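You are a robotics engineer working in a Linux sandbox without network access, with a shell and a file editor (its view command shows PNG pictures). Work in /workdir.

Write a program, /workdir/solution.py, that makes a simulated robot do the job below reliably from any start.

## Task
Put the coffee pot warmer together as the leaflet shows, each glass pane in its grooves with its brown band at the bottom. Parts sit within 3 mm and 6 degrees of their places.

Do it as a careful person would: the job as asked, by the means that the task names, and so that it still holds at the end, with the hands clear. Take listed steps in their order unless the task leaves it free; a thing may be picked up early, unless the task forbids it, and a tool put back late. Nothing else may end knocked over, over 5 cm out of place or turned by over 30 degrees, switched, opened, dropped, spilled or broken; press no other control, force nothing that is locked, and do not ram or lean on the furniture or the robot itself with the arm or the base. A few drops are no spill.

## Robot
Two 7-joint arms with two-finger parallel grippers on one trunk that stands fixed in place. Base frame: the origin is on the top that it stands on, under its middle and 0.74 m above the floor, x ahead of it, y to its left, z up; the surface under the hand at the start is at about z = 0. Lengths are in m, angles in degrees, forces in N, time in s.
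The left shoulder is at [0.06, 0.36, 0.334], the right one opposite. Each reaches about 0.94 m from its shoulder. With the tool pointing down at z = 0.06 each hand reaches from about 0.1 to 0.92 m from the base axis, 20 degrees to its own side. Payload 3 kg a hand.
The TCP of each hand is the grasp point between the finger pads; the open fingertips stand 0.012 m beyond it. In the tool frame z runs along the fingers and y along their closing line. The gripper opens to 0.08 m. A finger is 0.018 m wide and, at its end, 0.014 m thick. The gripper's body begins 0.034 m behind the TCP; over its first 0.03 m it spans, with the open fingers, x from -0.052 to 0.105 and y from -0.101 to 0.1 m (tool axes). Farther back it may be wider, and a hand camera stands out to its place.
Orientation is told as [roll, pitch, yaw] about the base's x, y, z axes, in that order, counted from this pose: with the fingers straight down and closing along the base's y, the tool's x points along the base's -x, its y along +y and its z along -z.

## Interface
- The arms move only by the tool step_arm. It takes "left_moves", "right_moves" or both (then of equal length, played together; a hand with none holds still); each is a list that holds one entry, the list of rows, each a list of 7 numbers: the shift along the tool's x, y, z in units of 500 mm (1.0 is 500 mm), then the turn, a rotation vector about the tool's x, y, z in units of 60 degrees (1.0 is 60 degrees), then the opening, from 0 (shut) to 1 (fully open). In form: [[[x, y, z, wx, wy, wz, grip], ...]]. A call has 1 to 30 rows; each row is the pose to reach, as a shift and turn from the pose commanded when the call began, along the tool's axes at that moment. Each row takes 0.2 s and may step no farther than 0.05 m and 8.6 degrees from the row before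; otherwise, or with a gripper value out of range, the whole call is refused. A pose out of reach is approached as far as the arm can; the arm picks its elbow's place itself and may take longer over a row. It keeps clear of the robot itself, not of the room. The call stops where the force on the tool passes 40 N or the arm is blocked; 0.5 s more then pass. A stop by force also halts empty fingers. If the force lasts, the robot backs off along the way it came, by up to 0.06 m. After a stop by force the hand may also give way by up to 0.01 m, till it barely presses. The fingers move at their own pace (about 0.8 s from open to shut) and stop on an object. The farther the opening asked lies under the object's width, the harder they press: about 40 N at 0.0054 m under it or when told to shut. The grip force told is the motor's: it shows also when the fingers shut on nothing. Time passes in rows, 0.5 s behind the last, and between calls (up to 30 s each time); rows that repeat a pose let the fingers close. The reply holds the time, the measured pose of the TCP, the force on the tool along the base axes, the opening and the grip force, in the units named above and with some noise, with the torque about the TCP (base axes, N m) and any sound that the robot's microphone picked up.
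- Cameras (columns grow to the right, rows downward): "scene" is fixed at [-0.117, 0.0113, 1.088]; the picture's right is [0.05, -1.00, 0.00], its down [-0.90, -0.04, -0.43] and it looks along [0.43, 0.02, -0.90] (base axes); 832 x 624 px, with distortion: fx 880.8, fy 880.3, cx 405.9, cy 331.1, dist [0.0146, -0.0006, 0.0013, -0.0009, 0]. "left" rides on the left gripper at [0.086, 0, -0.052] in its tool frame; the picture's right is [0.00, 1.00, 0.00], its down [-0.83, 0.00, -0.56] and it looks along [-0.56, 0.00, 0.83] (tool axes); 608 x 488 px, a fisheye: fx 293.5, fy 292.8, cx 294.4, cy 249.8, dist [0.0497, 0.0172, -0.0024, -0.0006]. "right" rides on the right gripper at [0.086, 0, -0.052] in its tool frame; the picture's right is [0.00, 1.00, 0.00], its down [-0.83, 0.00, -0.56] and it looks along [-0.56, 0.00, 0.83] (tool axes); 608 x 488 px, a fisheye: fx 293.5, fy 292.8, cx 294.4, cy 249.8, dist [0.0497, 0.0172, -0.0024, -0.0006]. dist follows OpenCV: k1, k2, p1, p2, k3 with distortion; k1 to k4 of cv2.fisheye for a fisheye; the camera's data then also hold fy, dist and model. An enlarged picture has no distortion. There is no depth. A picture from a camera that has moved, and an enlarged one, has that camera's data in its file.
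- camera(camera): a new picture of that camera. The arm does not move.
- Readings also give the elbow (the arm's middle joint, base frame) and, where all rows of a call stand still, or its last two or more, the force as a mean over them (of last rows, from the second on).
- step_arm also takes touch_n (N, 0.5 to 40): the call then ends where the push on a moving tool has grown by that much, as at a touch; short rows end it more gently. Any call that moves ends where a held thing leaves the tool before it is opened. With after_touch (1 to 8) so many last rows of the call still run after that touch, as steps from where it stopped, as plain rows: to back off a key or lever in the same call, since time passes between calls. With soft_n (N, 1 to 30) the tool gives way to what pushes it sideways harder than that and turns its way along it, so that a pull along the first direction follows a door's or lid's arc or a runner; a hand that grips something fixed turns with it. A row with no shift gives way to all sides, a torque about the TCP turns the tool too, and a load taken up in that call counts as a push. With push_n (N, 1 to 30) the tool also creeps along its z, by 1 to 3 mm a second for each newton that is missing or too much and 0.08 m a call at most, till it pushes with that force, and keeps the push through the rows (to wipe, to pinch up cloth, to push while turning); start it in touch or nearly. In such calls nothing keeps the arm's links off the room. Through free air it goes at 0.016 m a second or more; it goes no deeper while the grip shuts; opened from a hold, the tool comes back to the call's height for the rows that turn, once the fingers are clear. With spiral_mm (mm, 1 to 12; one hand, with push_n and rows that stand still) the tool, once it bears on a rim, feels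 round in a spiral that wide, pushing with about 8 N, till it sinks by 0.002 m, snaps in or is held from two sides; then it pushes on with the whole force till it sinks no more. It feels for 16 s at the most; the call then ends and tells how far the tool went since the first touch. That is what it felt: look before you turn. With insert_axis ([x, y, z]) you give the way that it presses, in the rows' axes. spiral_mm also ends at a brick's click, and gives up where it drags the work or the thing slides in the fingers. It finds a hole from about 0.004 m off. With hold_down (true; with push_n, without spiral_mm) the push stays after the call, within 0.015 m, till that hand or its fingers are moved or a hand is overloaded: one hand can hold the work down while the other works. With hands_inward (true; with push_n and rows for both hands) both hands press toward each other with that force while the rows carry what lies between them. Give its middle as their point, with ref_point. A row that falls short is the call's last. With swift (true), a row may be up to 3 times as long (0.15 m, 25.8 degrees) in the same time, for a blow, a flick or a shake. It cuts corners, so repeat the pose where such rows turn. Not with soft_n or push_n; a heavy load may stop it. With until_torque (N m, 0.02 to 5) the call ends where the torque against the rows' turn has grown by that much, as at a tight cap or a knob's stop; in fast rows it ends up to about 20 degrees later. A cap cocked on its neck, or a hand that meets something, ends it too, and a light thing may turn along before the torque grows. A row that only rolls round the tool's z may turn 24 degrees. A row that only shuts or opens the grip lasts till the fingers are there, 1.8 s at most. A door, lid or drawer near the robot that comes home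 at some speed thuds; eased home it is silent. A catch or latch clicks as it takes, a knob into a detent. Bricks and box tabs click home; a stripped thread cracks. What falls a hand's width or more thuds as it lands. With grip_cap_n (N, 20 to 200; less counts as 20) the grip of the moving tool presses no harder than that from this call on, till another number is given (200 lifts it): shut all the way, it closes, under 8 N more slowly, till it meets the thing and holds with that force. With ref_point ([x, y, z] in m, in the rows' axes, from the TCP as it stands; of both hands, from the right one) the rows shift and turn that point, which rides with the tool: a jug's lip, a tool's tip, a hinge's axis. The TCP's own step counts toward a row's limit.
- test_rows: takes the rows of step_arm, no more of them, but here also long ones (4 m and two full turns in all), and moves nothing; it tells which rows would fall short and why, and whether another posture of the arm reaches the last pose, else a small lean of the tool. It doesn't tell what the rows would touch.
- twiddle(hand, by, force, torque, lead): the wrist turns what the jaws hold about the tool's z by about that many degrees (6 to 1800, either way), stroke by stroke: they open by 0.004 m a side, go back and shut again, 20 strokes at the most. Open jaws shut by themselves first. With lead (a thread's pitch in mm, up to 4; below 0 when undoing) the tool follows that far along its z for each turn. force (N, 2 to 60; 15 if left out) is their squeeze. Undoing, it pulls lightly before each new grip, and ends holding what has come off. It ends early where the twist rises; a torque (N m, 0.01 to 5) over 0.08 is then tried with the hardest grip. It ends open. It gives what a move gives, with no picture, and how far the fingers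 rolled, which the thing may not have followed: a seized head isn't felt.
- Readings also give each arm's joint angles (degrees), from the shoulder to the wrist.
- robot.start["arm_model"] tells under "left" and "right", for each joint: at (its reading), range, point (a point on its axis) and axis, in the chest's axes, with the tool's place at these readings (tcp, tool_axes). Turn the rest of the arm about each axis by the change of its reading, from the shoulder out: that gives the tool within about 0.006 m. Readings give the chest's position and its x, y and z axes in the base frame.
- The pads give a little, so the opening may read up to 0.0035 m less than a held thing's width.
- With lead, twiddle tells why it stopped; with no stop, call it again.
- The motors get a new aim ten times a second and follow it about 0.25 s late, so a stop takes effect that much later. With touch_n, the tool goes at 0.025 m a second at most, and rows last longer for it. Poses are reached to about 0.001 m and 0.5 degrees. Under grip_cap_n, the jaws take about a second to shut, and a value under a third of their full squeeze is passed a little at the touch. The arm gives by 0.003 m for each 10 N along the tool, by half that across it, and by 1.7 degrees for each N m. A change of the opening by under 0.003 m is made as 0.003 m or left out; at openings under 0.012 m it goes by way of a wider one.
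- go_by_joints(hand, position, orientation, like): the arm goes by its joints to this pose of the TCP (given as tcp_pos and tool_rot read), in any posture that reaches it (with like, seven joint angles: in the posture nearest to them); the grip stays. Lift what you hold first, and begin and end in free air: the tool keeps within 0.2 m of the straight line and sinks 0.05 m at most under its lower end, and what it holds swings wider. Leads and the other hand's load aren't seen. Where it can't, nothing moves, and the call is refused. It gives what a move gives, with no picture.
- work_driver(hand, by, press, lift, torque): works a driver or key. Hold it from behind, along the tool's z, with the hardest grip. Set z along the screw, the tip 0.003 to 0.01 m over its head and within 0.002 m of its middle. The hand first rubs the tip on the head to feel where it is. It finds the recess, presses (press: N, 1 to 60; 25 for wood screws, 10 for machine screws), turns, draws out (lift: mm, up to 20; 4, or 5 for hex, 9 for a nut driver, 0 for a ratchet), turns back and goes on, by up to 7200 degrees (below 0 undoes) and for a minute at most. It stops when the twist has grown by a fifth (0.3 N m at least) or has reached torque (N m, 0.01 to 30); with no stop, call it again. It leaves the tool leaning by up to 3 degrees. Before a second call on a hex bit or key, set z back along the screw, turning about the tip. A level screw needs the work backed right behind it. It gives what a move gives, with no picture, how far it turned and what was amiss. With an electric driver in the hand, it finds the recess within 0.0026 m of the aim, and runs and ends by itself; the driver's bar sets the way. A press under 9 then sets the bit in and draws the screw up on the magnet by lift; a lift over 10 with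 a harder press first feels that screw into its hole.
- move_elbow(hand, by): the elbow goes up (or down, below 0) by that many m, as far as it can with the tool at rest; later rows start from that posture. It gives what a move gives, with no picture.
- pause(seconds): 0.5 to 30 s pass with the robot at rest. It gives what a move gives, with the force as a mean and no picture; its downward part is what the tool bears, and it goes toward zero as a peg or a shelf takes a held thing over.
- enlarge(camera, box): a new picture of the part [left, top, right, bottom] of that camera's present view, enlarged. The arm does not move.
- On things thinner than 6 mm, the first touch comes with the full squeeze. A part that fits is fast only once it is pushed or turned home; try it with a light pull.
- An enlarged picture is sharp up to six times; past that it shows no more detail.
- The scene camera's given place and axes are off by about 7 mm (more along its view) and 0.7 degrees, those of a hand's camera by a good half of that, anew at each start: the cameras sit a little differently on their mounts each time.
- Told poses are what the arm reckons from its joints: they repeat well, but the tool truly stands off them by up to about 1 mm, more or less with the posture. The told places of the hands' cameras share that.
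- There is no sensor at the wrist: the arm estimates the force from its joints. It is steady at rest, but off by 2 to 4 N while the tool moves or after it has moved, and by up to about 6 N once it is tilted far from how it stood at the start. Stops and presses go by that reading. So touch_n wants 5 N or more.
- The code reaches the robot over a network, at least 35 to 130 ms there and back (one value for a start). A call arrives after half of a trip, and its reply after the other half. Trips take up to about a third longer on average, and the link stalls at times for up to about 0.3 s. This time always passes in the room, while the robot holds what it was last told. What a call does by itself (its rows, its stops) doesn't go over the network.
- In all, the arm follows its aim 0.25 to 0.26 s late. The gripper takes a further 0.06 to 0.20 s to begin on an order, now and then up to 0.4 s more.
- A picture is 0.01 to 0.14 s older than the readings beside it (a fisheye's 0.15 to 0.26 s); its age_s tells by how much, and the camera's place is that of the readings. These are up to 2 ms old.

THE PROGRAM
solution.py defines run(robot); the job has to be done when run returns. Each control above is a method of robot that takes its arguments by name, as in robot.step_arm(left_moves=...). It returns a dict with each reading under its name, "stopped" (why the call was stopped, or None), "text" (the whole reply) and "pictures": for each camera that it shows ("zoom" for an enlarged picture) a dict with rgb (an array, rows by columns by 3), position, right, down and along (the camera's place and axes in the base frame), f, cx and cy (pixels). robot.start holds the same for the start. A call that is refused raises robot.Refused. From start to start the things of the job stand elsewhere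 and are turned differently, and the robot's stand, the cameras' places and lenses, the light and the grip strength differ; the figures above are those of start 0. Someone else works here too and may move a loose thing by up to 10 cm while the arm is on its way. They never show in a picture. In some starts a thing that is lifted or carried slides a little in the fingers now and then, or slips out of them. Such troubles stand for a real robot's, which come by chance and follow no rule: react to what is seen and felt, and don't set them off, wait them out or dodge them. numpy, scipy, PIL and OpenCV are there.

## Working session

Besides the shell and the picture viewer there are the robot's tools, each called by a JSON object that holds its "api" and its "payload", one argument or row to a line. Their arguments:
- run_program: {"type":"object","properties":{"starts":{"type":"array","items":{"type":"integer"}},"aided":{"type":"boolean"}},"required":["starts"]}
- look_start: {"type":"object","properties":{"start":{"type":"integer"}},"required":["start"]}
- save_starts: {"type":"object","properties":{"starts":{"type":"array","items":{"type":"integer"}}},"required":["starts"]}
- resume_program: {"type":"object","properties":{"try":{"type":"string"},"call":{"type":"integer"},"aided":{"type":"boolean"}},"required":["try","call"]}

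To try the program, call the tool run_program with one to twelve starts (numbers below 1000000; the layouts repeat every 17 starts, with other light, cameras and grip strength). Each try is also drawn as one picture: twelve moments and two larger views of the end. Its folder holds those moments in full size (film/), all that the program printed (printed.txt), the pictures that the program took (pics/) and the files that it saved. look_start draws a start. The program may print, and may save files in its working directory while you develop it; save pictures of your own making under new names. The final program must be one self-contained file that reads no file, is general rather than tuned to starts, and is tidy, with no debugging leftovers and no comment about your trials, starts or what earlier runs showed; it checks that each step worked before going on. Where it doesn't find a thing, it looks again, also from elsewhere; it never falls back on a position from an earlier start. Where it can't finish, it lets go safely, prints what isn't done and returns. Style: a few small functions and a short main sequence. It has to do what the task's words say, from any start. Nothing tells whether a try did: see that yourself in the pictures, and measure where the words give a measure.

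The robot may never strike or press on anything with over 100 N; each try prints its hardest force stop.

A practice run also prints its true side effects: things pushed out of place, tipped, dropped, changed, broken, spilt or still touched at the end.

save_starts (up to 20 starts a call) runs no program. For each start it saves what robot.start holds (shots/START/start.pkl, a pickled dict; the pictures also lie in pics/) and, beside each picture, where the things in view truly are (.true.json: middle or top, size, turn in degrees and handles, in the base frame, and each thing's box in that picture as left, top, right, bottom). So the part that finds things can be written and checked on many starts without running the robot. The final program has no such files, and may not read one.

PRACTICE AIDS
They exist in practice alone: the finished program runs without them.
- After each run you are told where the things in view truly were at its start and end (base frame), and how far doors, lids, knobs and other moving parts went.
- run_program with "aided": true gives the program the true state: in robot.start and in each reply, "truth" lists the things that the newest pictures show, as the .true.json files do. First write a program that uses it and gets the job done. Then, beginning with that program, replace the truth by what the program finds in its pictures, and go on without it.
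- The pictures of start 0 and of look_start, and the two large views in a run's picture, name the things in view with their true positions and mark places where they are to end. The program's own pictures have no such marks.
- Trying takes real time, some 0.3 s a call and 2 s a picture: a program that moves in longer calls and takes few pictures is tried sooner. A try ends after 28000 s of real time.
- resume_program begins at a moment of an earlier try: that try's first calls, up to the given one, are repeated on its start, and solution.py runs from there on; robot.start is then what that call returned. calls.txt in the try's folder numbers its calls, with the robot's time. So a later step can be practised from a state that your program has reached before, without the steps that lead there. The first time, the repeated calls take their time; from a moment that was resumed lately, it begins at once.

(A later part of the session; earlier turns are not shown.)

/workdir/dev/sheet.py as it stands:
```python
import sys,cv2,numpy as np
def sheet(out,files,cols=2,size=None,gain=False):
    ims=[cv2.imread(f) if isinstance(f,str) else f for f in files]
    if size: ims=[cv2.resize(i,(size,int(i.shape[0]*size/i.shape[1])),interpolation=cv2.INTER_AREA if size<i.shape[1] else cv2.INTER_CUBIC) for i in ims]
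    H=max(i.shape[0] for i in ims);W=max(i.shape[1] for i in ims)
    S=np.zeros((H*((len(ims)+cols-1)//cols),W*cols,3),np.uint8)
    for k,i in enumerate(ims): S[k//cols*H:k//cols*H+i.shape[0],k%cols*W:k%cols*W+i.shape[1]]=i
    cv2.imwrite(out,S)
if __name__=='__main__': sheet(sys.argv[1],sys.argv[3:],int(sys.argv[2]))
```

```bash
cd /workdir; cat src/5_job.py; cat dev/debug_tail.py; cat dev/build.sh dev/brief.sh
```

```text
# ------------------------------------------------------------------ the job

TABLE = grid(np.arange(-20, 620, 3.), np.arange(-620, 570, 3.))
STATIONS = [(310, 390), (310, 130), (310, -130), (310, -390)]
SPARE_STATIONS = [(240, 0), (400, -230), (400, 230), (340, -500), (340, 480)]
FOUND = .42
ATTEMPTS = 4
NUDGES = [(0, 0), (0, 0), (.8, 0), (-.8, 0), (0, .6), (0, -.6), (1.6, 0), (-1.6, 0), (2.4, 0), (-2.4, 0)]


def level(at, z):
    """The pose stood upright at that height."""
    return pose(*at[:2, 3], z, rz=np.degrees(np.arctan2(at[1, 0], at[0, 0])))


class Bench:
    """What is known about the things on the table, and the looks that keep it fresh."""

    def __init__(self, robot):
        self.arms = [Arm(robot, side) for side in ('left', 'right')]
        self.fixtures, self.shapes = make_robot(), make_things()
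        self.things, self.fitted, self.calibrated = {}, {}, False

    def obstacles(self, *skipped):
        return [thing for thing in self.things.values() if thing not in skipped]

    def others(self, *skipped):
        return self.fixtures + self.obstacles(*skipped)

    def use(self, arm):
        for other in self.arms:
            if other is not arm:
                other.park()

    def overlook(self, x, y):
        arm = self.arms[0 if y > 200 else 1]
        self.use(arm)
        arm.opening = 80
        arm.move(raised(arm.aim, max(200 - arm.aim[2, 3], 0)))
        arm.swing(pose(x + 44, y, 350, ry=34) @ DOWN)
        return arm.look(grid((x - 270, x + 270), (y - 270, y + 270), (0,)))

    def survey(self):
        """Finds all that is not yet fitted, looking from further places while something is missing."""
        views = [self.overlook(*spot) for spot in STATIONS]
        self.things = {name: thing for name, thing in self.things.items() if name == 'pane stand'}
        if self.fitted:
            self.find_again(views)
        for spot in [*SPARE_STATIONS, None]:
            for name in self.shapes:
                if name not in self.things and (name == 'base' or 'base' in self.things):
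                    self.find(name, views)
            missing = [name for name in self.shapes if name not in self.things]
            if not missing or spot is None:
                return missing
            views.append(self.overlook(*spot))

    def find(self, name, views):
        thing, area = self.shapes[name], TABLE
        if name == 'leaflet':
            area = area[(area[:, 0] > 380) & (abs(area[:, 1]) < 400)]
        others = [other for other in self.others() if 'pane' not in name or other.name != 'pane stand']
        at, support = search(thing.put(pose(z=6 * ('pane' in name))), views, others, area)
        if support < FOUND:
            return
        stand = self.things.get('bar stand')
        if 'bar' in name and stand and clearance(placed(at, thing.spots), [stand]) < 7:
            at, _ = search(thing.put(pose(z=7)), views, self.others(stand), area[norm(area - at[:2, 3], axis=1) < 40])
        self.relocate(thing, at)
        panes = [thing for name, thing in self.things.items() if 'pane' in name]
        if len(panes) == 4 and 'pane stand' not in self.things:
            self.things['pane stand'] = make_pane_stand(panes)
        if not self.calibrated:
            self.calibrated = all([self.calibrate(arm, thing) for arm in self.arms[::-1]])

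    def find_again(self, views, *held):
        """Looks for the base, with all that is on it, round its last place."""
        base, last = self.shapes['base'], self.shapes['base'].at
        parts = [self.shapes[name].put(at) for name, at in self.fitted.items() if not self.shapes[name].tubes]
        edges = [np.c_[part.points(), part.edges[:, 3:] @ part.at[:3, :3].T] for part in parts]
        boxes = [np.sort(placed(part.at, corners), 0) for part in parts for corners in part.boxes]
        whole = Thing('base', [base.edges, *edges], [*base.boxes, *boxes])
        others = [*held, *[thing for thing in self.others(base) if thing.name not in self.fitted]]
        at, support = search(whole, views, others, TABLE[norm(TABLE - last[:2, 3], axis=1) < 125])
        if support < FOUND:
            raise Trouble('the base is not found again')
        self.relocate(base, at @ pose(rz=180 * (at[:3, 0] @ last[:3, 0] < 0)))

    def relocate(self, thing, at):
        """Notes the thing's new pose; the base and what is fitted on it move as one."""
        thing.at, self.things[thing.name] = at, thing
        if thing.name in self.fitted or thing.name == 'base':
            base = at @ inv(self.fitted.get(thing.name, pose()))
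            for name, on_base in [('base', pose()), *self.fitted.items()]:
                self.things[name] = self.shapes[name]
                self.things[name].at = base @ on_base

    def calibrate(self, arm, base):
        """Finds how the camera sits on the hand by looking at the base with the wrist turned."""
        self.use(arm)
        out, views = base.at[:2, 3] - arm.shoulder, []
        over = arm.shoulder + out * max(1, 380 / norm(out))
        for turn in (-60, 20, 90, 160):
            if arm.swing(pose(*over, 240, rz=np.degrees(np.arctan2(out[1], out[0])) - arm.sign * turn) @ DOWN):
                views.append(arm.look(base.points()))
        for reach in ((15, 15, 12, 0, 0, 2), (3, 3, 3, 0, 0, 0)):
            fits = [(view, *settle(base, view, [], reach, (3, 3, 5, .5, .5, 2))) for view in views]
            fits = [(view, at) for view, at, support in fits if support > FOUND]
            if len(fits) < 2:
                raise Trouble('the base was not seen well enough to set up the cameras')
            error, base.at = mount_error(*zip(*fits))
            arm.mount = arm.mount @ error
        return True

    def track(self, thing, view, *held):
        """Refines the pose of a thing that stands where it was last seen; False if it does not."""
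        others, turn = [*self.others(thing), *held], 0 if thing.tubes else 3
        at, support = settle(thing, view, others, (6, 6, 0, 0, 0, turn), (3, 3, .7, .1, .1, turn + .01))
        if support > FOUND:
            self.relocate(thing, at)
        return support > FOUND


class Job:
    """The moves of the assembly. Between `take` and `release` one arm holds `part` at `held` in its tool frame."""

    def __init__(self, robot):
        self.bench = Bench(robot)
        self.arm = self.step = self.part = self.taken = self.held = self.origin = None

    def goal(self, step):
        bench = self.bench
        if step.guide == 'base':
            return bench.things['base'].at @ step.goal
        nominal = next(other.goal for other in STEPS if other.part == step.guide)
        return bench.things[step.guide].at @ inv(nominal) @ step.goal

    def scene_at(self, step):
        """The things as they will stand when the step is due."""
        earlier = {other.part: other.goal for other in STEPS[:STEPS.index(step)]}
        return [thing.put(self.bench.things['base'].at @ earlier[thing.name]) if thing.name in earlier else thing
                for thing in self.bench.obstacles() if thing.name != step.part]

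    def direct_plans(self, step, part):
        return plans(self.bench.arms, step, part, self.bench.things['base'].at @ step.goal, self.scene_at(step))

    def choose(self, step, part, options):
        """The first plan that the arm can follow to its end, and the way to the part."""
        bench, hand = self.bench, hand_points(step.opening)
        for plan in islice(options, 30):
            arm, start, end = plan.arm, part.at @ plan.spin @ plan.grasp, plan.goal @ plan.grasp
            load = np.r_[hand, placed(inv(plan.grasp), part.edges[:, :3])]
            bench.use(arm)
            way = arm.route(arm.aim, start, hand, bench.obstacles())
            if arm.reaches([*way, start, *arm.route(start, end, load, bench.obstacles(part)), end]):
                return plan, way
        return None, None

    def take(self, step, part, options):
        """Picks the part up by one of the plans and gives that plan; None if none will do."""
        plan, way = self.choose(step, part, options)
        if plan is None:
            return None
        arm, grasp = plan.arm, plan.spin @ plan.grasp
        arm.opening = step.opening
        if not arm.move(*way):
            raise Trouble(f'the hand did not get above the {part.name}')
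        for height in (part.edges[:, 2].max() + 22 - grasp[2, 3], 0):
            if not self.bench.track(part, arm.look(part.points())):
                raise Trouble(f'the {part.name} is no longer where it was')
            if not arm.move(raised(part.at @ grasp, height), touch_n=12):
                raise Trouble(f'the hand was stopped on its way down to the {part.name}')
        arm.grip(0)
        if not max(step.width - 4.5, .8) < arm.width < step.width + 2:
            arm.grip(step.opening)
            raise Trouble(f'the fingers did not close on the {part.name}')
        self.arm, self.step, self.part = arm, step, self.bench.things.pop(part.name)
        self.taken, self.held, self.origin = inv(plan.grasp), inv(plan.grasp), part.at @ plan.spin
        self.bring(raised(arm.aim, 16), step=8)
        return plan

    def bring(self, *waypoints, **limits):
        """Moves the held part; False if it was stopped."""
        arrived = self.arm.move(*waypoints, **limits)
        if self.arm.width < self.step.width * .4:
            self.part = None
            raise Trouble(f'the {self.step.part} slipped out of the fingers')
        return arrived

    def carry(self, goal):
        arm = self.arm
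        load = np.r_[hand_points(arm.width), placed(self.held, self.part.edges[:, :3])]
        if not self.bring(*arm.route(arm.aim, goal @ inv(self.held), load, self.bench.obstacles())):
            raise Trouble(f'the hand was stopped while it carried the {self.part.name}')

    def look_past_load(self, points):
        return self.arm.look(np.r_[points, self.load().points(), self.load().points() - (0, 0, 15)])

    def see_hold(self, view):
        """How the part sits in the fingers."""
        at, support = find_in_fingers(self.part.put(self.arm.tool @ self.taken), view)
        if support < FOUND - .1:
            raise Trouble(f'the {self.part.name} is not seen in the fingers')
        return inv(self.arm.tool) @ at

    def load(self):
        return self.part.put(self.arm.tool @ self.held)

    def mate(self):
        return self.bench.things['frame' if self.step.guide == 'frame' else 'base']

    def present(self, spin):
        """Holds the part high over its place, a pane beside the base where its foot shows, and measures both."""
        offset = self.step.goal[:3, 3] * (1, 1, 0)
        beside = inv(self.step.goal) @ pose(*offset * 26 / max(norm(offset), 1)) @ self.step.goal
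        for _ in range(3):
            self.carry(self.goal(self.step) @ beside @ spin)
            view = self.look_past_load(self.mate().points())
            self.held = self.see_hold(view)
            if self.bench.track(self.mate(), view, self.load()):
                return
            self.bring(raised(self.arm.aim, 110))
            view = self.look_past_load(self.mate().at[:3, 3] + grid((-200, 200), (-200, 200), (0,)))
            self.bench.find_again([view], self.load())
        raise Trouble('the base is no longer where it was')

    def insert(self, spin):
        """Lowers the held part onto its seat, feeling at the entry whether it goes in."""
        arm, step = self.arm, self.step
        tool = lambda height: raised(self.goal(step), height) @ spin @ inv(self.held)
        for nudge in NUDGES:
            self.present(spin)
            self.bring(tool(arm.aim[2, 3] - tool(0)[2, 3]))
            self.bring(tool(step.depth + 5), touch_n=12)
            view = self.look_past_load(self.mate().points())
            slide = (arm.tool @ (self.see_hold(view) - self.held))[2, 3]
            if slide < -1.5:
                self.held = inv(arm.tool) @ raised(self.load().at, slide)
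            if not self.bench.track(self.mate(), view, self.load()):
                continue
            aside = pose(*(self.goal(step) @ spin)[:2, :2] @ nudge)
            self.bring(aside @ tool(step.depth + 1.5), step=2)
            self.bring(aside @ tool(step.depth - 2.5), step=1.5)
            entered = arm.tool[2, 3] - arm.aim[2, 3] < 1.2
            if entered and self.bring(aside @ tool(min(step.depth - 2.5, step.drop + 3)), touch_n=12, step=4):
                self.bring(aside @ tool(step.drop or -1), step=1.5)
                if arm.tool[2, 3] - tool(step.drop)[2, 3] < 2.2:
                    return
            self.bring(aside @ tool(step.depth + 5), step=8)
        raise Trouble(f'the {step.part} does not go into its place')

    def release(self):
        arm, self.part = self.arm, None
        arm.grip(self.step.opening)
        arm.move(raised(arm.aim, 20), step=10)
        arm.move(raised(arm.aim, 30))
        arm.raise_elbow()

    def fit_part(self, step):
        bench = self.bench
        part = bench.things[step.part]
        plan = self.take(step, part, self.direct_plans(step, part))
        if plan is None and self.set_aside(step):
            plan = self.take(step, part, self.direct_plans(step, part))
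        if plan is None:
            raise Trouble(f'the {part.name} cannot be reached')
        self.insert(inv(bench.things['base'].at @ step.goal) @ plan.goal)
        self.release()
        goal = self.goal(step)
        view = self.arm.look(part.put(goal).points())
        play = (2, 2, .5, .3, .3, .01 if part.tubes else 1)
        at, support = settle(part.put(goal), view, bench.others(), (3, 3, 0, 0, 0, 0), play)
        if support < FOUND or norm(at[:3, 3] - goal[:3, 3]) > 2.5:
            raise Trouble(f'the {part.name} is not seen in its place')
        bench.fitted[part.name] = level(inv(bench.things['base'].at) @ at, step.goal[2, 3])
        bench.relocate(bench.things['base'], bench.things['base'].at)

    def free_spots(self, part):
        """Poses on the table with room round them, the roomiest first."""
        base = self.bench.things['base'].at[:3, 3]
        spots = grid(np.arange(150, 480, 15), np.arange(-450, 460, 15), (10,))
        room = clearance(spots[:, None], self.bench.others(part))
        spots = spots[np.argsort(norm(spots - base, axis=1) / 8 - np.minimum(room, 120))]
        for _ in range(10):
            for yaw in (0,) if part.tubes else (0, 90, 45, -45):
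                at = pose(*spots[0, :2], rz=yaw)
                if clearance(part.put(at).points(), self.bench.others(part)) > 30:
                    yield at
            spots = spots[norm(spots - spots[0], axis=1) > 60]

    def set_down(self, spot):
        """Stands the held part on the spot and lets go."""
        part = self.part
        self.carry(spot)
        with suppress(Trouble):
            self.held = self.see_hold(self.look_past_load(spot[None, :3, 3]))
        if self.bring(raised(spot, 5) @ inv(self.held), touch_n=12):
            self.bring(raised(spot, -.5) @ inv(self.held), step=1.5)
        self.release()
        self.bench.relocate(part, spot)

    def set_aside(self, step):
        """Moves a part from where it cannot be taken to its place to a spot from where it can."""
        bench = self.bench
        part, loose = bench.things[step.part], replace(step, leans=LEANS)
        if not any(plans(bench.arms, loose, part, raised(part.at, 100), bench.obstacles(part))):
            return False
        for spot in self.free_spots(part):
            if least_cost(self.direct_plans(step, part.put(spot))) < 16:
                plan = self.take(step, part, plans(bench.arms, loose, part, spot, bench.obstacles(part)))
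                if plan:
                    self.set_down(plan.goal)
                    if not bench.track(part, self.arm.look(part.points())):
                        raise Trouble(f'the {part.name} is not seen where it was set down')
                    return True
        return False

    def let_go(self):
        """Sets a held part down where it came from, or else on whatever is under it."""
        with suppress(Trouble):
            if self.part:
                self.set_down(self.origin)
        if self.part:
            self.arm.move(raised(self.arm.aim, 12 - self.arm.aim[2, 3]), touch_n=10)
            self.release()

    def assemble(self):
        bench = self.bench
        missing = bench.survey()
        todo = [step for step in STEPS if step.part not in bench.fitted]
        if 'base' in missing or todo[0].part in missing:
            raise Trouble(f'not found: {", ".join(missing)}')
        awkward = [step for step in todo if step.part not in missing and 'pane' not in step.part
                   and least_cost(self.direct_plans(step, bench.things[step.part])) > 22]
        for step in todo:
            awkward = [later for later in awkward if later.part not in bench.fitted and not self.set_aside(later)]
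            if step.part in missing:
                raise Trouble(f'not found: {step.part}')
            self.fit_part(step)


def run(robot):
    job = Job(robot)
    for arm in job.bench.arms:
        arm.move(raised(arm.aim, 370 - arm.aim[2, 3]))
    for _ in range(ATTEMPTS):
        try:
            job.assemble()
            break
        except (Trouble, robot.Refused) as trouble:
            print(trouble)
            job.let_go()
    job.bench.use(None)
    left = [step.part for step in STEPS if step.part not in job.bench.fitted]
    print(f'Not done: {", ".join(left)}' if left else 'The warmer is put together.')


# ---- debugging (dev only)
import pickle as _pk, time as _tm, traceback as _tb
np.set_printoptions(suppress=True, linewidth=200, precision=2)
_L = open('log.txt', 'w', buffering=1); _N = [0]; _S = {'truth': None, 'time': 0, 'calls': 0}
def _log(*a): print(f"[{_S['time']:.0f}s c{_S['calls']}]", *a, file=_L)
class _Rob:
    def __init__(s, r): s._r, s.start, s.Refused = r, r.start, r.Refused
    def __getattr__(s, n):
        def f(**k):
            _S['calls'] += 1
            try: o = getattr(s._r, n)(**k)
            except s._r.Refused as e: _log('REFUSED', n, str(e)[:150]); raise
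            _S['time'] = o.get('time', _S['time']); _S['pic'] = o.get('pictures'); _S['last'] = o if 'left_tcp_pos' in o else _S.get('last')
            if o.get('truth'):
                _S['truth'] = o['truth']; held = _S.get('held', '?')
                for t in o['truth']:
                    if 'pane' in t['name'] and 'stand' not in t['name']: continue
                    c = np.array(t['centre']) * 1000; old = _S.setdefault('pos', {}).get(t['name']); _S['pos'][t['name']] = c
                    if old is not None and norm(c - old) > 3 and held not in t['name'] and norm(c - old - (0, 0, 16)) > 3: _log('NOTE moved', t['name'], old, c - old, 'tilt', t['tilt'], 'yaw', t['yaw'])
            if o.get('stopped'): _log('STOP', n, o['stopped'], '|', [l for l in o['text'].split('\n') if 'sound' in l or 'heard' in l])
            elif any(w in o['text'] for w in ('sound', 'heard', 'thud', 'click')): _log('SOUND', [l for l in o['text'].split('\n') if any(w in l for w in ('sound', 'heard', 'thud', 'click'))])
            if n == 'test_rows' and 'fall short' in o['text']: _log('test:', o['text'][:170].replace('\n', ' '))
            return o
        return f
_look = Arm.look
def _look2(self, points):
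    v = _look(self, points); _N[0] += 1; v.n = _N[0]; o = _S['last']
    _pk.dump({'pic': _S['pic']['zoom'], 'truth': _S['truth'], 'last': {k: x for k, x in o.items() if k != 'pictures'}, 'mount': self.mount, 'table': self.table_colour, 'side': self.side, 'tool': self.tool, 'width': self.width}, open(f'v{v.n:03d}.pkl', 'wb'))
    return v
Arm.look = _look2
_KEY = {'base': 'warmer base', 'frame': 'crown', 'leaflet': 'leaflet', 'bar stand': 'bar stand', 'long pane': 'orange', 'short pane': 'green', 'cup': 'candle cup', 'tealight': 'tealight', 'long bar': 'long brass', 'short bar': 'short brass', 'chimney': 'chimney'}
def _err(t, at):
    c = [o for o in _S['truth'] or [] if _KEY[t.name.rstrip(' 12')] in o['name']]
    if not c: return ''
    mid = placed(at, np.array([[0, 0, t.edges[:, 2].max() / 2]]))[0]
    o = min(c, key=lambda o: norm(np.array(o['centre']) * 1000 - mid))
    return f"err{(mid - np.array(o['centre']) * 1000).round(1)} tilt{o['tilt']}"
_F = []
def _wrap(name):
    f = globals()[name]
    def g(thing, view, *a):
        others = a[0] if a else []
        _S['depth'] = _S.get('depth', 0) + 1
        try: at, s = f(thing, view, *a)
        finally: _S['depth'] -= 1
        if _S['depth'] == 0:
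            v = view[-1] if isinstance(view, list) else view
            _log(f'  v{v.n} {name} {thing.name} {s:.2f} d{twist(inv(thing.at) @ at)}' if name != 'search' else f'  search {thing.name} {s:.2f} at{twist(at)[[0, 1, 2, 5]]}', _err(thing, at))
            if name != 'search': _F.append((v.n, thing.name, thing.at.copy(), at, s, [(o.name, o.at.copy()) for o in others], v.arm.mount, a[1:])); _pk.dump(_F, open('fits.pkl', 'wb'))
        return at, s
    globals()[name] = g
for _n in ('settle', 'fit', 'search', 'find_in_fingers'): _wrap(_n)
def _trace(cls, name, show):
    f = getattr(cls, name)
    def g(self, *a, **k):
        r = f(self, *a, **k); m = show(self, r, *a, **k)
        if m: _log(m)
        return r
    setattr(cls, name, g)
_trace(Arm, 'grip', lambda s, r, o: f"grip {s.side} {o} -> {s.width:.1f} F{_S['last'][s.side + '_grasp_force']} at{s.tool[:3, 3]}")
_trace(Arm, 'move', lambda s, r, *w, **k: (not r or k.get('step', 40) < 5) and f"    move {r} z{s.aim[2, 3]:.1f} off{s.tool[:3, 3] - s.aim[:3, 3]} goal{s.tool[:3, 3] - w[-1][:3, 3] if not r else ''} F{_S['last'][s.side + '_contact_force']} w{s.width:.1f}" + ('' if r else f' q{s.joints}'))
_trace(Bench, 'calibrate', lambda s, r, arm, b: f'mount {arm.side} {twist(arm.mount)}')
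_trace(Job, 'bring', lambda s, r, *a, **k: _S.update(held=_KEY[s.step.part.rstrip(' 12')]))
_trace(Arm, 'raise_elbow', lambda s, r: f'elbow {s.joints}')
_trace(Job, 'see_hold', lambda s, r, v: norm(twist(inv(s.held) @ r)[[0, 2, 4]]) > 2.5 and f"NOTE hold {s.part.name} v{v.n} {twist(inv(s.held) @ r)[[0, 2, 4]]} {_err(s.part, s.arm.tool @ r)}")
_trace(Job, 'set_aside', lambda s, r, st: f'NOTE aside {st.part} {r}')
_pr = Job.present
def _pr2(s, spin):
    _S['n', s.step.part] = _S.get(('n', s.step.part), 0) + 1
    if _S['n', s.step.part] > 1: _log('NOTE retry', s.step.part)
    _pr(s, spin)
Job.present = _pr2
_trace(Job, 'take', lambda s, r, st, p, o: f"TOOK {p.name} {r and (r.arm.side, round(r.cost, 1), twist(r.spin)[5].round(), twist(r.grasp @ DOWN))}")
_trace(Job, 'fit_part', lambda s, r, st: f"FITTED {st.part} {twist(inv(st.goal) @ s.bench.fitted[st.part])}")
_ti = Trouble.__init__
def _ti2(self, *a): _log('TROUBLE', *a); _ti(self, *a)
Trouble.__init__ = _ti2
_run = run
def run(robot):
    t0 = _tm.time()
    try: _run(_Rob(robot))
    except Exception: _log(_tb.format_exc()); raise
    finally: _log(f'real {_tm.time() - t0:.0f}s cpu {_tm.process_time():.0f}s')
#!/bin/sh
# usage: build.sh [final]
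cd /workdir; if [ "$1" = final ]; then cat src/[0-9]_*.py > solution.py; else cat src/[0-9]_*.py dev/debug_tail.py > solution.py; fi; python -m py_compile solution.py && wc -l solution.py
#!/bin/sh
# brief.sh RUNNO : notable lines of each log
for d in /workdir/runs/$(printf %03d $1)_*; do echo "== $(basename $d) $(tail -1 $d/log.txt)"; grep -E "TROUBLE|STOP|REFUSED|SOUND|move False|NOTE|Error" $d/log.txt | sed 's/the force on the tool changed.*/touch/' | cut -c1-${2:-150} | head -${3:-14}; done
```

```bash
cd /workdir; ls runs | tail -15; cat dev/show.py; cat dev/off.py; grep -n -E "frame|TROUBLE|NOTE" runs/016_start54/log.txt | cut -c1-200 | head -80
```

```text
015_start47
015_start48
015_start49
016_start51
016_start52
016_start53
016_start54
016_start55
016_start56
016_start57
016_start58
016_start59
016_start60
016_start61
016_start62
"""show.py run vN [vN..] : overlays of the logged fits"""
import sys; sys.path.insert(0,'/workdir/dev')
exec(open('/workdir/dev/off.py').read())
def vload(run,n):
    d=pickle.load(open(f'{run}/v{n:03d}.pkl','rb'))
    a=FakeArm();a.tool,a.width,a.mount,a.table_colour=d['tool'],d['width'],d['mount'],d['table']
    v=View(d['pic'],a);v.raw=d['pic']['rgb'];v.d=d
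    return v
def rdir(r): return glob.glob(f'/workdir/runs/{int(r):03d}_*')[0] if str(r).isdigit() else glob.glob(f'/workdir/runs/{int(r.split(":")[0]):03d}_start{r.split(":")[1]}')[0]
SH=make_things()
if __name__=='__main__':
    run=rdir(sys.argv[1]);F=pickle.load(open(run+'/fits.pkl','rb'));files=[]
    for a in sys.argv[2:]:
        raw=a.endswith('r');n=int(a.rstrip('r'));v=vload(run,n);fs={f[1]:f for f in F if f[0]==n and f[1] in SH}
        im=cv2.resize(v.raw[...,::-1],None,fx=2,fy=2,interpolation=cv2.INTER_CUBIC)
        if not raw:
          for f in fs.values():
            v.arm.mount=f[6];t=SH[f[1]].put(f[3]);others=[SH[k].put(at) for k,at in f[5] if k in SH]
            e=visible_edges(t,v,others)
            if len(e):
                uv=v.project(placed(t.at,e[:,:3]))[0];w=v.edge_points(e,t.at,.15)[2]
                for p,ww in zip(uv,w): cv2.circle(im,tuple(((p+.5)*2*16-8).astype(int)),24,(0,255,0) if ww>.4 else (0,0,255),-1,cv2.LINE_AA,4)
            sp=placed(t.at,t.spots)
            for p,c,s in zip(v.project(sp)[0],v.colour_vote(sp,t.colour),v.sees(sp,others,-3)): cv2.circle(im,tuple((p*2).astype(int)),9,(255,255,0) if c>0 else (255,0,255),2 if s else 1)
        cv2.putText(im,f'v{n}',(10,40),0,1.3,(0,255,255),2)
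        files.append(f'/workdir/tmp/s{len(files)}.png');cv2.imwrite(files[-1],im)
    k=len(files);sheet('/workdir/tmp/show.png',files,1 if k==1 else 2 if k<=4 else 3,1200 if k==1 else 800 if k<=4 else 600)
"""offline helpers: load src modules + saved pictures"""
import pickle,glob,sys,time,os
sys.path.insert(0,'/workdir/dev')
for f in sorted(glob.glob('/workdir/src/[0-9]_*.py')): exec(compile(open(f).read(),f,'exec'))
from sheet import sheet
np.set_printoptions(suppress=True,linewidth=200,precision=2)
class FakeArm:
    def __init__(s): s.mount=pose();s.table_colour=None
def toolpose(l,h):
    T=pose(*np.array(l[h+'_tcp_pos'])*1000);T[:3,:3]=Rotation.from_euler('xyz',l[h+'_tool_rot'],degrees=True).as_matrix()@np.diag([-1.,1,-1]);return T
def load(f,arms):
    d=pickle.load(open(f,'rb'));l=d['last'];p=d['pic']
    h=min(('left','right'),key=lambda h:norm(np.array(l[h+'_tcp_pos'])-p['position']))
    a=arms.setdefault(h,FakeArm());a.tool=toolpose(l,h);a.width=l[h+'_gripper_width']*1000
    v=View(p,a);v.last=l;v.raw=p['rgb']
    if a.table_colour is None: a.table_colour=np.median(v.rgb.reshape(-1,3),0)+4
    return v
def overlay(v,things,others=None,z=2,raw=None):
    im=cv2.resize((v.raw if raw is None else raw)[...,::-1],None,fx=z,fy=z,interpolation=cv2.INTER_CUBIC)
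    for t in things:
        e=visible_edges(t,v,[o for o in (things if others is None else others) if o is not t])
        if len(e):
            uv=v.project(placed(t.at,e[:,:3]))[0];w=v.edge_points(e,t.at,.15)[2]
            for p,ww in zip(uv,w): cv2.circle(im,tuple(((p+.5)*z*16-8).astype(int)),10*z,(0,255,0) if ww>.4 else (0,0,255),-1,cv2.LINE_AA,4)
    return im
KEY={'base':'warmer base','frame':'crown','leaflet':'leaflet','bar stand':'bar stand','long pane':'orange','short pane':'green','cup':'candle cup','tealight':'tealight','long bar':'long brass','short bar':'short brass','chimney':'chimney'}
def truth_err(t,truth):
    key=KEY[t.name.rstrip(' 12')];c=[o for o in truth if key in o['name']]
    if not c: return None
    o=min(c,key=lambda o:norm(np.array(o['centre'][:2])*1000-t.at[:2,3]))
    yaw=np.degrees(np.arctan2(t.at[1,0],t.at[0,0]))
    return np.r_[t.at[:2,3]-np.array(o['centre'][:2])*1000,t.at[2,3]-o['foot_top_z'][0]*1000,0 if t.tubes else (yaw-o['yaw']+45)%90-45]
def sdir(s): return f'/workdir/runs/00{4 if s<9 else 5}_start{17+s}'
def all_truth(s):
    out={}
    for f in glob.glob(sdir(s)+'/survey*.pkl'):
        for o in pickle.load(open(f,'rb'))['last']['truth']: out[o['name'],tuple(o['centre'])]=o
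    for o in pickle.load(open(sdir(s)+'/truth0.pkl','rb')): out[o['name'],tuple(o['centre'])]=o
    return list(out.values())
20:[97s c63]   search frame 0.83 at[ 307.41 -420.01   -0.06   81.01] err[ 1.4 -0.  -0.1] tilt0
33:[136s c68] NOTE moved brass candle cup [475. -28.   6.] [-43.  29.   0.] tilt 0 yaw -160.0
35:[137s c70] TROUBLE the cup is no longer where it was
37:[175s c97]   search frame 0.83 at[ 307.63 -420.04    0.04  -98.98] err[ 1.6 -0.   0. ] tilt0
58:[250s c124] NOTE aside cup True
172:[606s c351]   v58 settle frame 0.90 d[ 1.17 -0.68  0.22  0.   -0.06  0.03] err[ 0.8 -1.1  0.3] tilt0
173:[612s c354]   v59 settle frame 0.92 d[-0.06 -0.15  0.12  0.01 -0.03 -0.  ] err[ 0.6 -1.   0.4] tilt0
175:[617s c358] TOOK frame ('right', np.float64(13.2), np.float64(0.0), array([ 1.22, 45.5 , 17.12,  0.  , 24.  ,  0.  ]))
176:[626s c362]   v60 find_in_fingers frame 0.86 d[ 0.44 -0.12  0.33  0.22 -0.    0.1 ] err[ 0.9 -0.   0.5] tilt0
178:[631s c366]   v61 find_in_fingers frame 0.84 d[ 0.45 -0.01  0.12  0.23  0.    0.07] err[ 0.   0.5 -0.4] tilt0
180:[631s c366] NOTE retry frame
181:[637s c369]   v62 find_in_fingers frame 0.85 d[ 0.15 -0.42  0.13  0.27 -0.    0.08] err[1.2 0.6 0.3] tilt0
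183:[642s c373]   v63 find_in_fingers frame 0.85 d[ 0.31 -0.37  0.42  0.28  0.    0.14] err[0.9 0.3 0.2] tilt0
185:[642s c373] NOTE retry frame
186:[647s c376]   v64 find_in_fingers frame 0.85 d[ 0.52 -0.41  0.16  0.29 -0.    0.12] err[ 1.   0.5 -0.1] tilt0
188:[653s c380]   v65 find_in_fingers frame 0.84 d[ 0.18 -0.24  0.24  0.28  0.    0.06] err[0.5 0.8 0.2] tilt0
190:[653s c380] NOTE retry frame
191:[658s c383]   v66 find_in_fingers frame 0.85 d[ 0.51  0.01  0.18  0.22 -0.    0.1 ] err[0.1 0.8 0.4] tilt0
193:[663s c387]   v67 find_in_fingers frame 0.85 d[ 0.32 -0.24 -0.    0.2   0.    0.18] err[ 0.1  0.  -0.1] tilt0
195:[663s c387] NOTE retry frame
196:[669s c390]   v68 find_in_fingers frame 0.85 d[ 0.21 -0.05  0.11  0.29 -0.    0.1 ] err[0.7 0.5 0.2] tilt0
198:[674s c394]   v69 find_in_fingers frame 0.85 d[ 0.13  0.03 -0.23  0.24  0.    0.06] err[ 0.   0.7 -0.4] tilt0
200:[674s c394] NOTE retry frame
201:[679s c397]   v70 find_in_fingers frame 0.85 d[ 0.44 -0.31  0.38  0.29 -0.    0.19] err[1.  0.6 0.4] tilt0
203:[684s c401]   v71 find_in_fingers frame 0.59 d[ 0.22 -0.21  0.35  0.07  0.99  0.07] err[0.8 0.9 0.1] tilt0
205:[684s c401] NOTE retry frame
206:[690s c404]   v72 find_in_fingers frame 0.84 d[ 0.51 -0.37  0.23  0.32 -0.    0.18] err[0.3 0.4 0.2] tilt0
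208:[695s c408]   v73 find_in_fingers frame 0.86 d[ 0.38 -0.54  0.2   0.28  0.    0.16] err[1.  0.4 0.6] tilt0
210:[695s c408] NOTE retry frame
211:[700s c411]   v74 find_in_fingers frame 0.84 d[ 0.11 -0.48  0.41  0.29  0.    0.12] err[0.5 1.  0.3] tilt0
213:[706s c415]   v75 find_in_fingers frame 0.60 d[-0.18 -0.39  0.17  0.15  0.99  0.04] err[ 0.9  0.5 -0.1] tilt0
215:[706s c415] NOTE retry frame
216:[711s c418]   v76 find_in_fingers frame 0.86 d[ 0.26 -0.46  0.33  0.29  0.    0.12] err[0.9 0.5 0.6] tilt0
218:[716s c422]   v77 find_in_fingers frame 0.83 d[ 0.58 -0.7   0.48  0.28  0.01  0.23] err[0.7 0.6 0.4] tilt0
220:[716s c422] NOTE retry frame
221:[722s c425]   v78 find_in_fingers frame 0.85 d[ 0.06 -0.32  0.08  0.3   0.    0.2 ] err[0.3 0.7 0.2] tilt0
223:[727s c429]   v79 find_in_fingers frame 0.84 d[ 0.06 -0.44  0.39  0.29  0.    0.19] err[ 0.8 -0.   0.4] tilt0
225:[727s c429] TROUBLE the frame does not go into its place
226:[737s c433]   v80 find_in_fingers frame 0.79 d[-0.21  0.58  0.07  0.23 -0.    0.15] err[ 0.7 -0.6  0.3] tilt0
231:[792s c470]   search frame 0.83 at[ 307.71 -420.45    0.04   81.07] err[0.7 0.5 0. ] tilt0
236:[828s c474]   v85 settle frame 0.90 d[-1.03  0.5   0.13 -0.01  0.06  0.02] err[ 0.1 -0.4  0.2] tilt0
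237:[834s c477]   v86 settle frame 0.92 d[ 0.08 -0.08  0.22 -0.    0.03 -0.  ] err[ 0.1 -0.3  0.4] tilt0
239:[839s c481] TOOK frame ('right', np.float64(13.2), np.float64(180.0), array([ 1.22, 45.5 , 17.12,  0.  , 24.  ,  0.  ]))
240:[839s c481] NOTE retry frame
241:[848s c485]   v87 find_in_fingers frame 0.75 d[ 0.09 -0.4  -0.29  0.34  0.02  0.28] err[0.4 0.8 0.2] tilt1
243:[854s c489]   v88 find_in_fingers frame 0.49 d[-0.09 -0.16 -0.7   0.05  1.99  0.14] err[ 0.9  0.3 -0.1] tilt1
245:[854s c489] NOTE retry frame
246:[859s c492]   v89 find_in_fingers frame 0.75 d[ 0.02 -0.27 -0.27  0.31  0.02  0.23] err[0.7 0.2 0.5] tilt1
248:[864s c496]   v90 find_in_fingers frame 0.65 d[-0.08 -0.12 -0.44  0.27  0.98 -0.  ] err[0.6 0.9 0.4] tilt1
250:[864s c496] NOTE retry frame
251:[870s c499]   v91 find_in_fingers frame 0.74 d[ 0.02 -0.09 -0.35  0.35  0.02  0.26] err[ 1.   0.7 -0.2] tilt1
253:[875s c503]   v92 find_in_fingers frame 0.65 d[-0.15 -0.5  -0.24  0.14  0.98 -0.  ] err[0.4 0.4 0.5] tilt1
255:[875s c503] NOTE retry frame
256:[881s c506]   v93 find_in_fingers frame 0.66 d[-0.17 -0.37 -0.4   0.12  0.98 -0.02] err[1.  0.2 0. ] tilt1
258:[886s c510]   v94 find_in_fingers frame 0.65 d[-0.22 -0.14 -0.32  0.2   0.98  0.01] err[ 0.2 -0.  -0.2] tilt0
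260:[886s c510] NOTE retry frame
261:[892s c513]   v95 find_in_fingers frame 0.65 d[-0.3  -0.44 -0.4   0.18  0.98  0.01] err[0.8 0.1 0.2] tilt0
263:[897s c517]   v96 find_in_fingers frame 0.66 d[-0.24 -0.3  -0.42  0.11  0.99 -0.  ] err[0.4 0.4 0.3] tilt0
265:[897s c517] NOTE retry frame
266:[902s c520]   v97 find_in_fingers frame 0.76 d[-0.05 -0.15  0.07  0.3   0.02  0.23] err[0.6 0.2 0.6] tilt0
268:[908s c524]   v98 find_in_fingers frame 0.65 d[-0.2  -0.5  -0.21  0.27  0.98  0.02] err[0.7 0.4 0.6] tilt1
270:[908s c524] NOTE retry frame
271:[913s c527]   v99 find_in_fingers frame 0.65 d[ 0.15 -0.35 -0.15  0.21  0.98  0.05] err[ 0.8  0.5 -0.1] tilt1
273:[918s c531]   v100 find_in_fingers frame 0.66 d[ 0.06 -0.22 -0.36  0.19  0.98 -0.01] err[0.8 0.6 0.2] tilt0
275:[918s c531] NOTE retry frame
276:[924s c534]   v101 find_in_fingers frame 0.68 d[ 0.08 -0.3  -0.33  0.19  0.98 -0.03] err[ 0.7  0.7 -0.1] tilt0
278:[929s c538]   v102 find_in_fingers frame 0.65 d[ 0.16 -0.49 -0.35  0.22  0.98  0.02] err[ 1.   1.  -0.2] tilt0
280:[929s c538] NOTE retry frame
281:[934s c541]   v103 find_in_fingers frame 0.65 d[ 0.15 -0.26 -0.66  0.17  0.98  0.01] err[ 0.6  0.5 -0.1] tilt0
283:[939s c545]   v104 find_in_fingers frame 0.66 d[-0.07 -0.4  -0.73  0.21  0.98  0.02] err[1.  0.5 0. ] tilt0
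285:[939s c545] NOTE retry frame
286:[944s c548]   v105 find_in_fingers frame 0.66 d[-0.34 -0.47 -0.55  0.2   0.98  0.02] err[1.  0.5 0.3] tilt0
288:[950s c552]   v106 find_in_fingers frame 0.66 d[-0.38 -0.14 -0.26  0.21  0.98  0.02] err[1.  0.3 0.5] tilt0
290:[950s c552] TROUBLE the frame does not go into its place
291:[960s c556]   v107 find_in_fingers frame 0.61 d[-0.66  0.29 -0.38  0.06  0.99  0.05] err[-0.2 -0.2 -0.6] tilt1
296:[1014s c592]   search frame 0.83 at[ 307.97 -420.79   -0.01   81.08] err[ 1.   0.2 -0. ] tilt0
301:[1050s c596]   v112 settle frame 0.90 d[-1.19  0.42  0.12 -0.    0.06  0.04] err[ 0.4 -0.9  0.1] tilt0
302:[1056s c599]   v113 settle frame 0.92 d[ 0.12 -0.1   0.07 -0.01  0.03  0.01] err[ 0.5 -0.8  0.2] tilt0
304:[1062s c603] TOOK frame ('right', np.float64(13.1), np.float64(180.0), array([ 1.22, 45.5 , 17.12,  0.  , 24.  ,  0.  ]))
305:[1062s c603] NOTE retry frame
```

```bash
cd /workdir; sed -n 150,200p runs/016_start54/log.txt | cut -c1-200; python dev/show.py 16:54 60 61 60r 61r
```

```text
[529s c303]     move True z79.3 off[-0.53  0.19  0.35] goal F[-2.4, -0.4, -1.7] w3.4
[530s c304]     move True z75.3 off[-0.13  0.29  0.85] goal F[-2.0, -0.9, 1.1] w3.4
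[533s c306] grip right 17 -> 16.4 F0.0 at[315.2 -15.2  76.1]
[536s c309] elbow [ -4.1   7.   55.4 150.6 -13.4  26.2  63.6]
[537s c311]   v52 settle short pane 1 0.74 d[-0.35 -0.27 -0.5  -0.1  -0.08 -0.29] err[ 1.1  0.  -0.4] tilt0
[537s c311] FITTED short pane 1 [-0.35 -0.27  0.    0.    0.   -0.29]
[554s c319]   v53 settle short pane 2 0.83 d[-0.7  -2.68  0.06  0.01 -0.04 -1.38] err[-0.7 -0.3 -0.1] tilt0
[558s c322]   v54 settle short pane 2 0.81 d[ 0.26  0.44 -0.07  0.08 -0.13  0.09] err[-0.2 -0.4 -0.1] tilt0
[562s c325] grip left 0 -> 3.4 F44.7 at[344.   92.   68.9]
[563s c326] TOOK short pane 2 ('left', np.float64(4.9), np.float64(0.0), array([ 0.,  0., 63.,  0., -0.,  0.]))
[570s c329]   v55 find_in_fingers short pane 2 0.79 d[ 0.    0.44 -0.19  0.06 -0.   -0.22] err[-0.7 -0.4 -0.1] tilt0
[570s c329]   v55 settle base 0.67 d[ 0.11  1.18 -0.7   0.06 -0.02 -0.52] err[-0.2 -0.1 -5.5] tilt0
[575s c333]   v56 find_in_fingers short pane 2 0.79 d[-0.01  0.4  -0.18  0.3  -0.   -0.21] err[-0.5 -0.5 -0.3] tilt0
[575s c333]   v56 settle base 0.70 d[-0.09 -0.06  0.36 -0.    0.07 -0.01] err[-0.2 -0.1 -5.2] tilt0
[576s c334]     move True z148.5 off[ 0.38 -0.15 -0.03] goal F[-0.3, -0.1, 0.8] w3.4
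[578s c335]     move True z144.5 off[ 0.18 -0.15 -0.13] goal F[-1.0, 1.2, -0.4] w3.4
[582s c336]     move True z80.0 off[-0.02 -0.05 -0.13] goal F[-1.9, 0.3, 0.5] w3.4
[583s c337]     move True z76.0 off[-0.12 -0.15  0.87] goal F[-1.4, 0.9, 3.2] w3.4
[585s c339] grip left 17 -> 17.4 F0.0 at[ 314.6 -144.8   76. ]
[588s c342] elbow [  30.5   24.7   32.4  123.6  -21.4   37.1 -102.3]
[589s c344]   v57 settle short pane 2 0.86 d[-0.51  0.88  0.48  0.71  0.03  0.07] err[-0.1 -0.6  0.3] tilt0
[589s c344] FITTED short pane 2 [-0.51  0.88  0.    0.    0.    0.07]
[606s c351]   v58 settle frame 0.90 d[ 1.17 -0.68  0.22  0.   -0.06  0.03] err[ 0.8 -1.1  0.3] tilt0
[612s c354]   v59 settle frame 0.92 d[-0.06 -0.15  0.12  0.01 -0.03 -0.  ] err[ 0.6 -1.   0.4] tilt0
[616s c357] grip right 0 -> 18.9 F44.0 at[ 351.  -429.    17.1]
[617s c358] TOOK frame ('right', np.float64(13.2), np.float64(0.0), array([ 1.22, 45.5 , 17.12,  0.  , 24.  ,  0.  ]))
[626s c362]   v60 find_in_fingers frame 0.86 d[ 0.44 -0.12  0.33  0.22 -0.    0.1 ] err[ 0.9 -0.   0.5] tilt0
[626s c362]   v60 settle base 0.56 d[ 0.72 -1.33 -0.32  0.01  0.01  0.85] err[ 1.2  0.6 -5.5] tilt0
[631s c366]   v61 find_in_fingers frame 0.84 d[ 0.45 -0.01  0.12  0.23  0.    0.07] err[ 0.   0.5 -0.4] tilt0
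[631s c366]   v61 settle base 0.32 d[-0.35 -0.62 -0.17  0.01 -0.    0.66] err[ 1.8  0.2 -5.7] tilt0
[631s c366] NOTE retry frame
[637s c369]   v62 find_in_fingers frame 0.85 d[ 0.15 -0.42  0.13  0.27 -0.    0.08] err[1.2 0.6 0.3] tilt0
[637s c369]   v62 settle base 0.49 d[ 0.01 -0.48 -0.31  0.01  0.01  0.05] err[ 1.7  0.6 -5.8] tilt0
[642s c373]   v63 find_in_fingers frame 0.85 d[ 0.31 -0.37  0.42  0.28  0.    0.14] err[0.9 0.3 0.2] tilt0
[642s c373]   v63 settle base 0.30 d[ 0.46 -0.03  0.06  0.01 -0.   -0.08] err[ 1.7  1.1 -5.8] tilt0
[642s c373] NOTE retry frame
[647s c376]   v64 find_in_fingers frame 0.85 d[ 0.52 -0.41  0.16  0.29 -0.    0.12] err[ 1.   0.5 -0.1] tilt0
[647s c376]   v64 settle base 0.51 d[ 2.1   2.15 -0.26  0.01  0.01 -2.01] err[-0.5  2.7 -6.1] tilt0
[653s c380]   v65 find_in_fingers frame 0.84 d[ 0.18 -0.24  0.24  0.28  0.    0.06] err[0.5 0.8 0.2] tilt0
[653s c380]   v65 settle base 0.37 d[-4.15 -3.76  1.11  0.03 -0.05  4.19] err[ 3.2 -1.6 -5. ] tilt0
[653s c380] NOTE retry frame
[658s c383]   v66 find_in_fingers frame 0.85 d[ 0.51  0.01  0.18  0.22 -0.    0.1 ] err[0.1 0.8 0.4] tilt0
[658s c383]   v66 settle base 0.51 d[-0.8  -1.06 -0.2   0.    0.01  1.08] err[ 0.6  1.9 -6.3] tilt0
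[663s c387]   v67 find_in_fingers frame 0.85 d[ 0.32 -0.24 -0.    0.2   0.    0.18] err[ 0.1  0.  -0.1] tilt0
[663s c387]   v67 settle base 0.31 d[-0.76 -1.14 -0.05 -0.    0.    0.95] err[ 1.7  1.1 -6.3] tilt0
[663s c387] NOTE retry frame
[669s c390]   v68 find_in_fingers frame 0.85 d[ 0.21 -0.05  0.11  0.29 -0.    0.1 ] err[0.7 0.5 0.2] tilt0
[669s c390]   v68 settle base 0.49 d[-0.13 -0.37 -0.16  0.01  0.    0.18] err[ 0.9  1.7 -6.4] tilt0
[674s c394]   v69 find_in_fingers frame 0.85 d[ 0.13  0.03 -0.23  0.24  0.    0.06] err[ 0.   0.7 -0.4] tilt0
[674s c394]   v69 settle base 0.28 d[-0.01  0.08  0.11 -0.   -0.   -0.  ] err[ 0.8  1.7 -6.3] tilt0
[674s c394] NOTE retry frame
```

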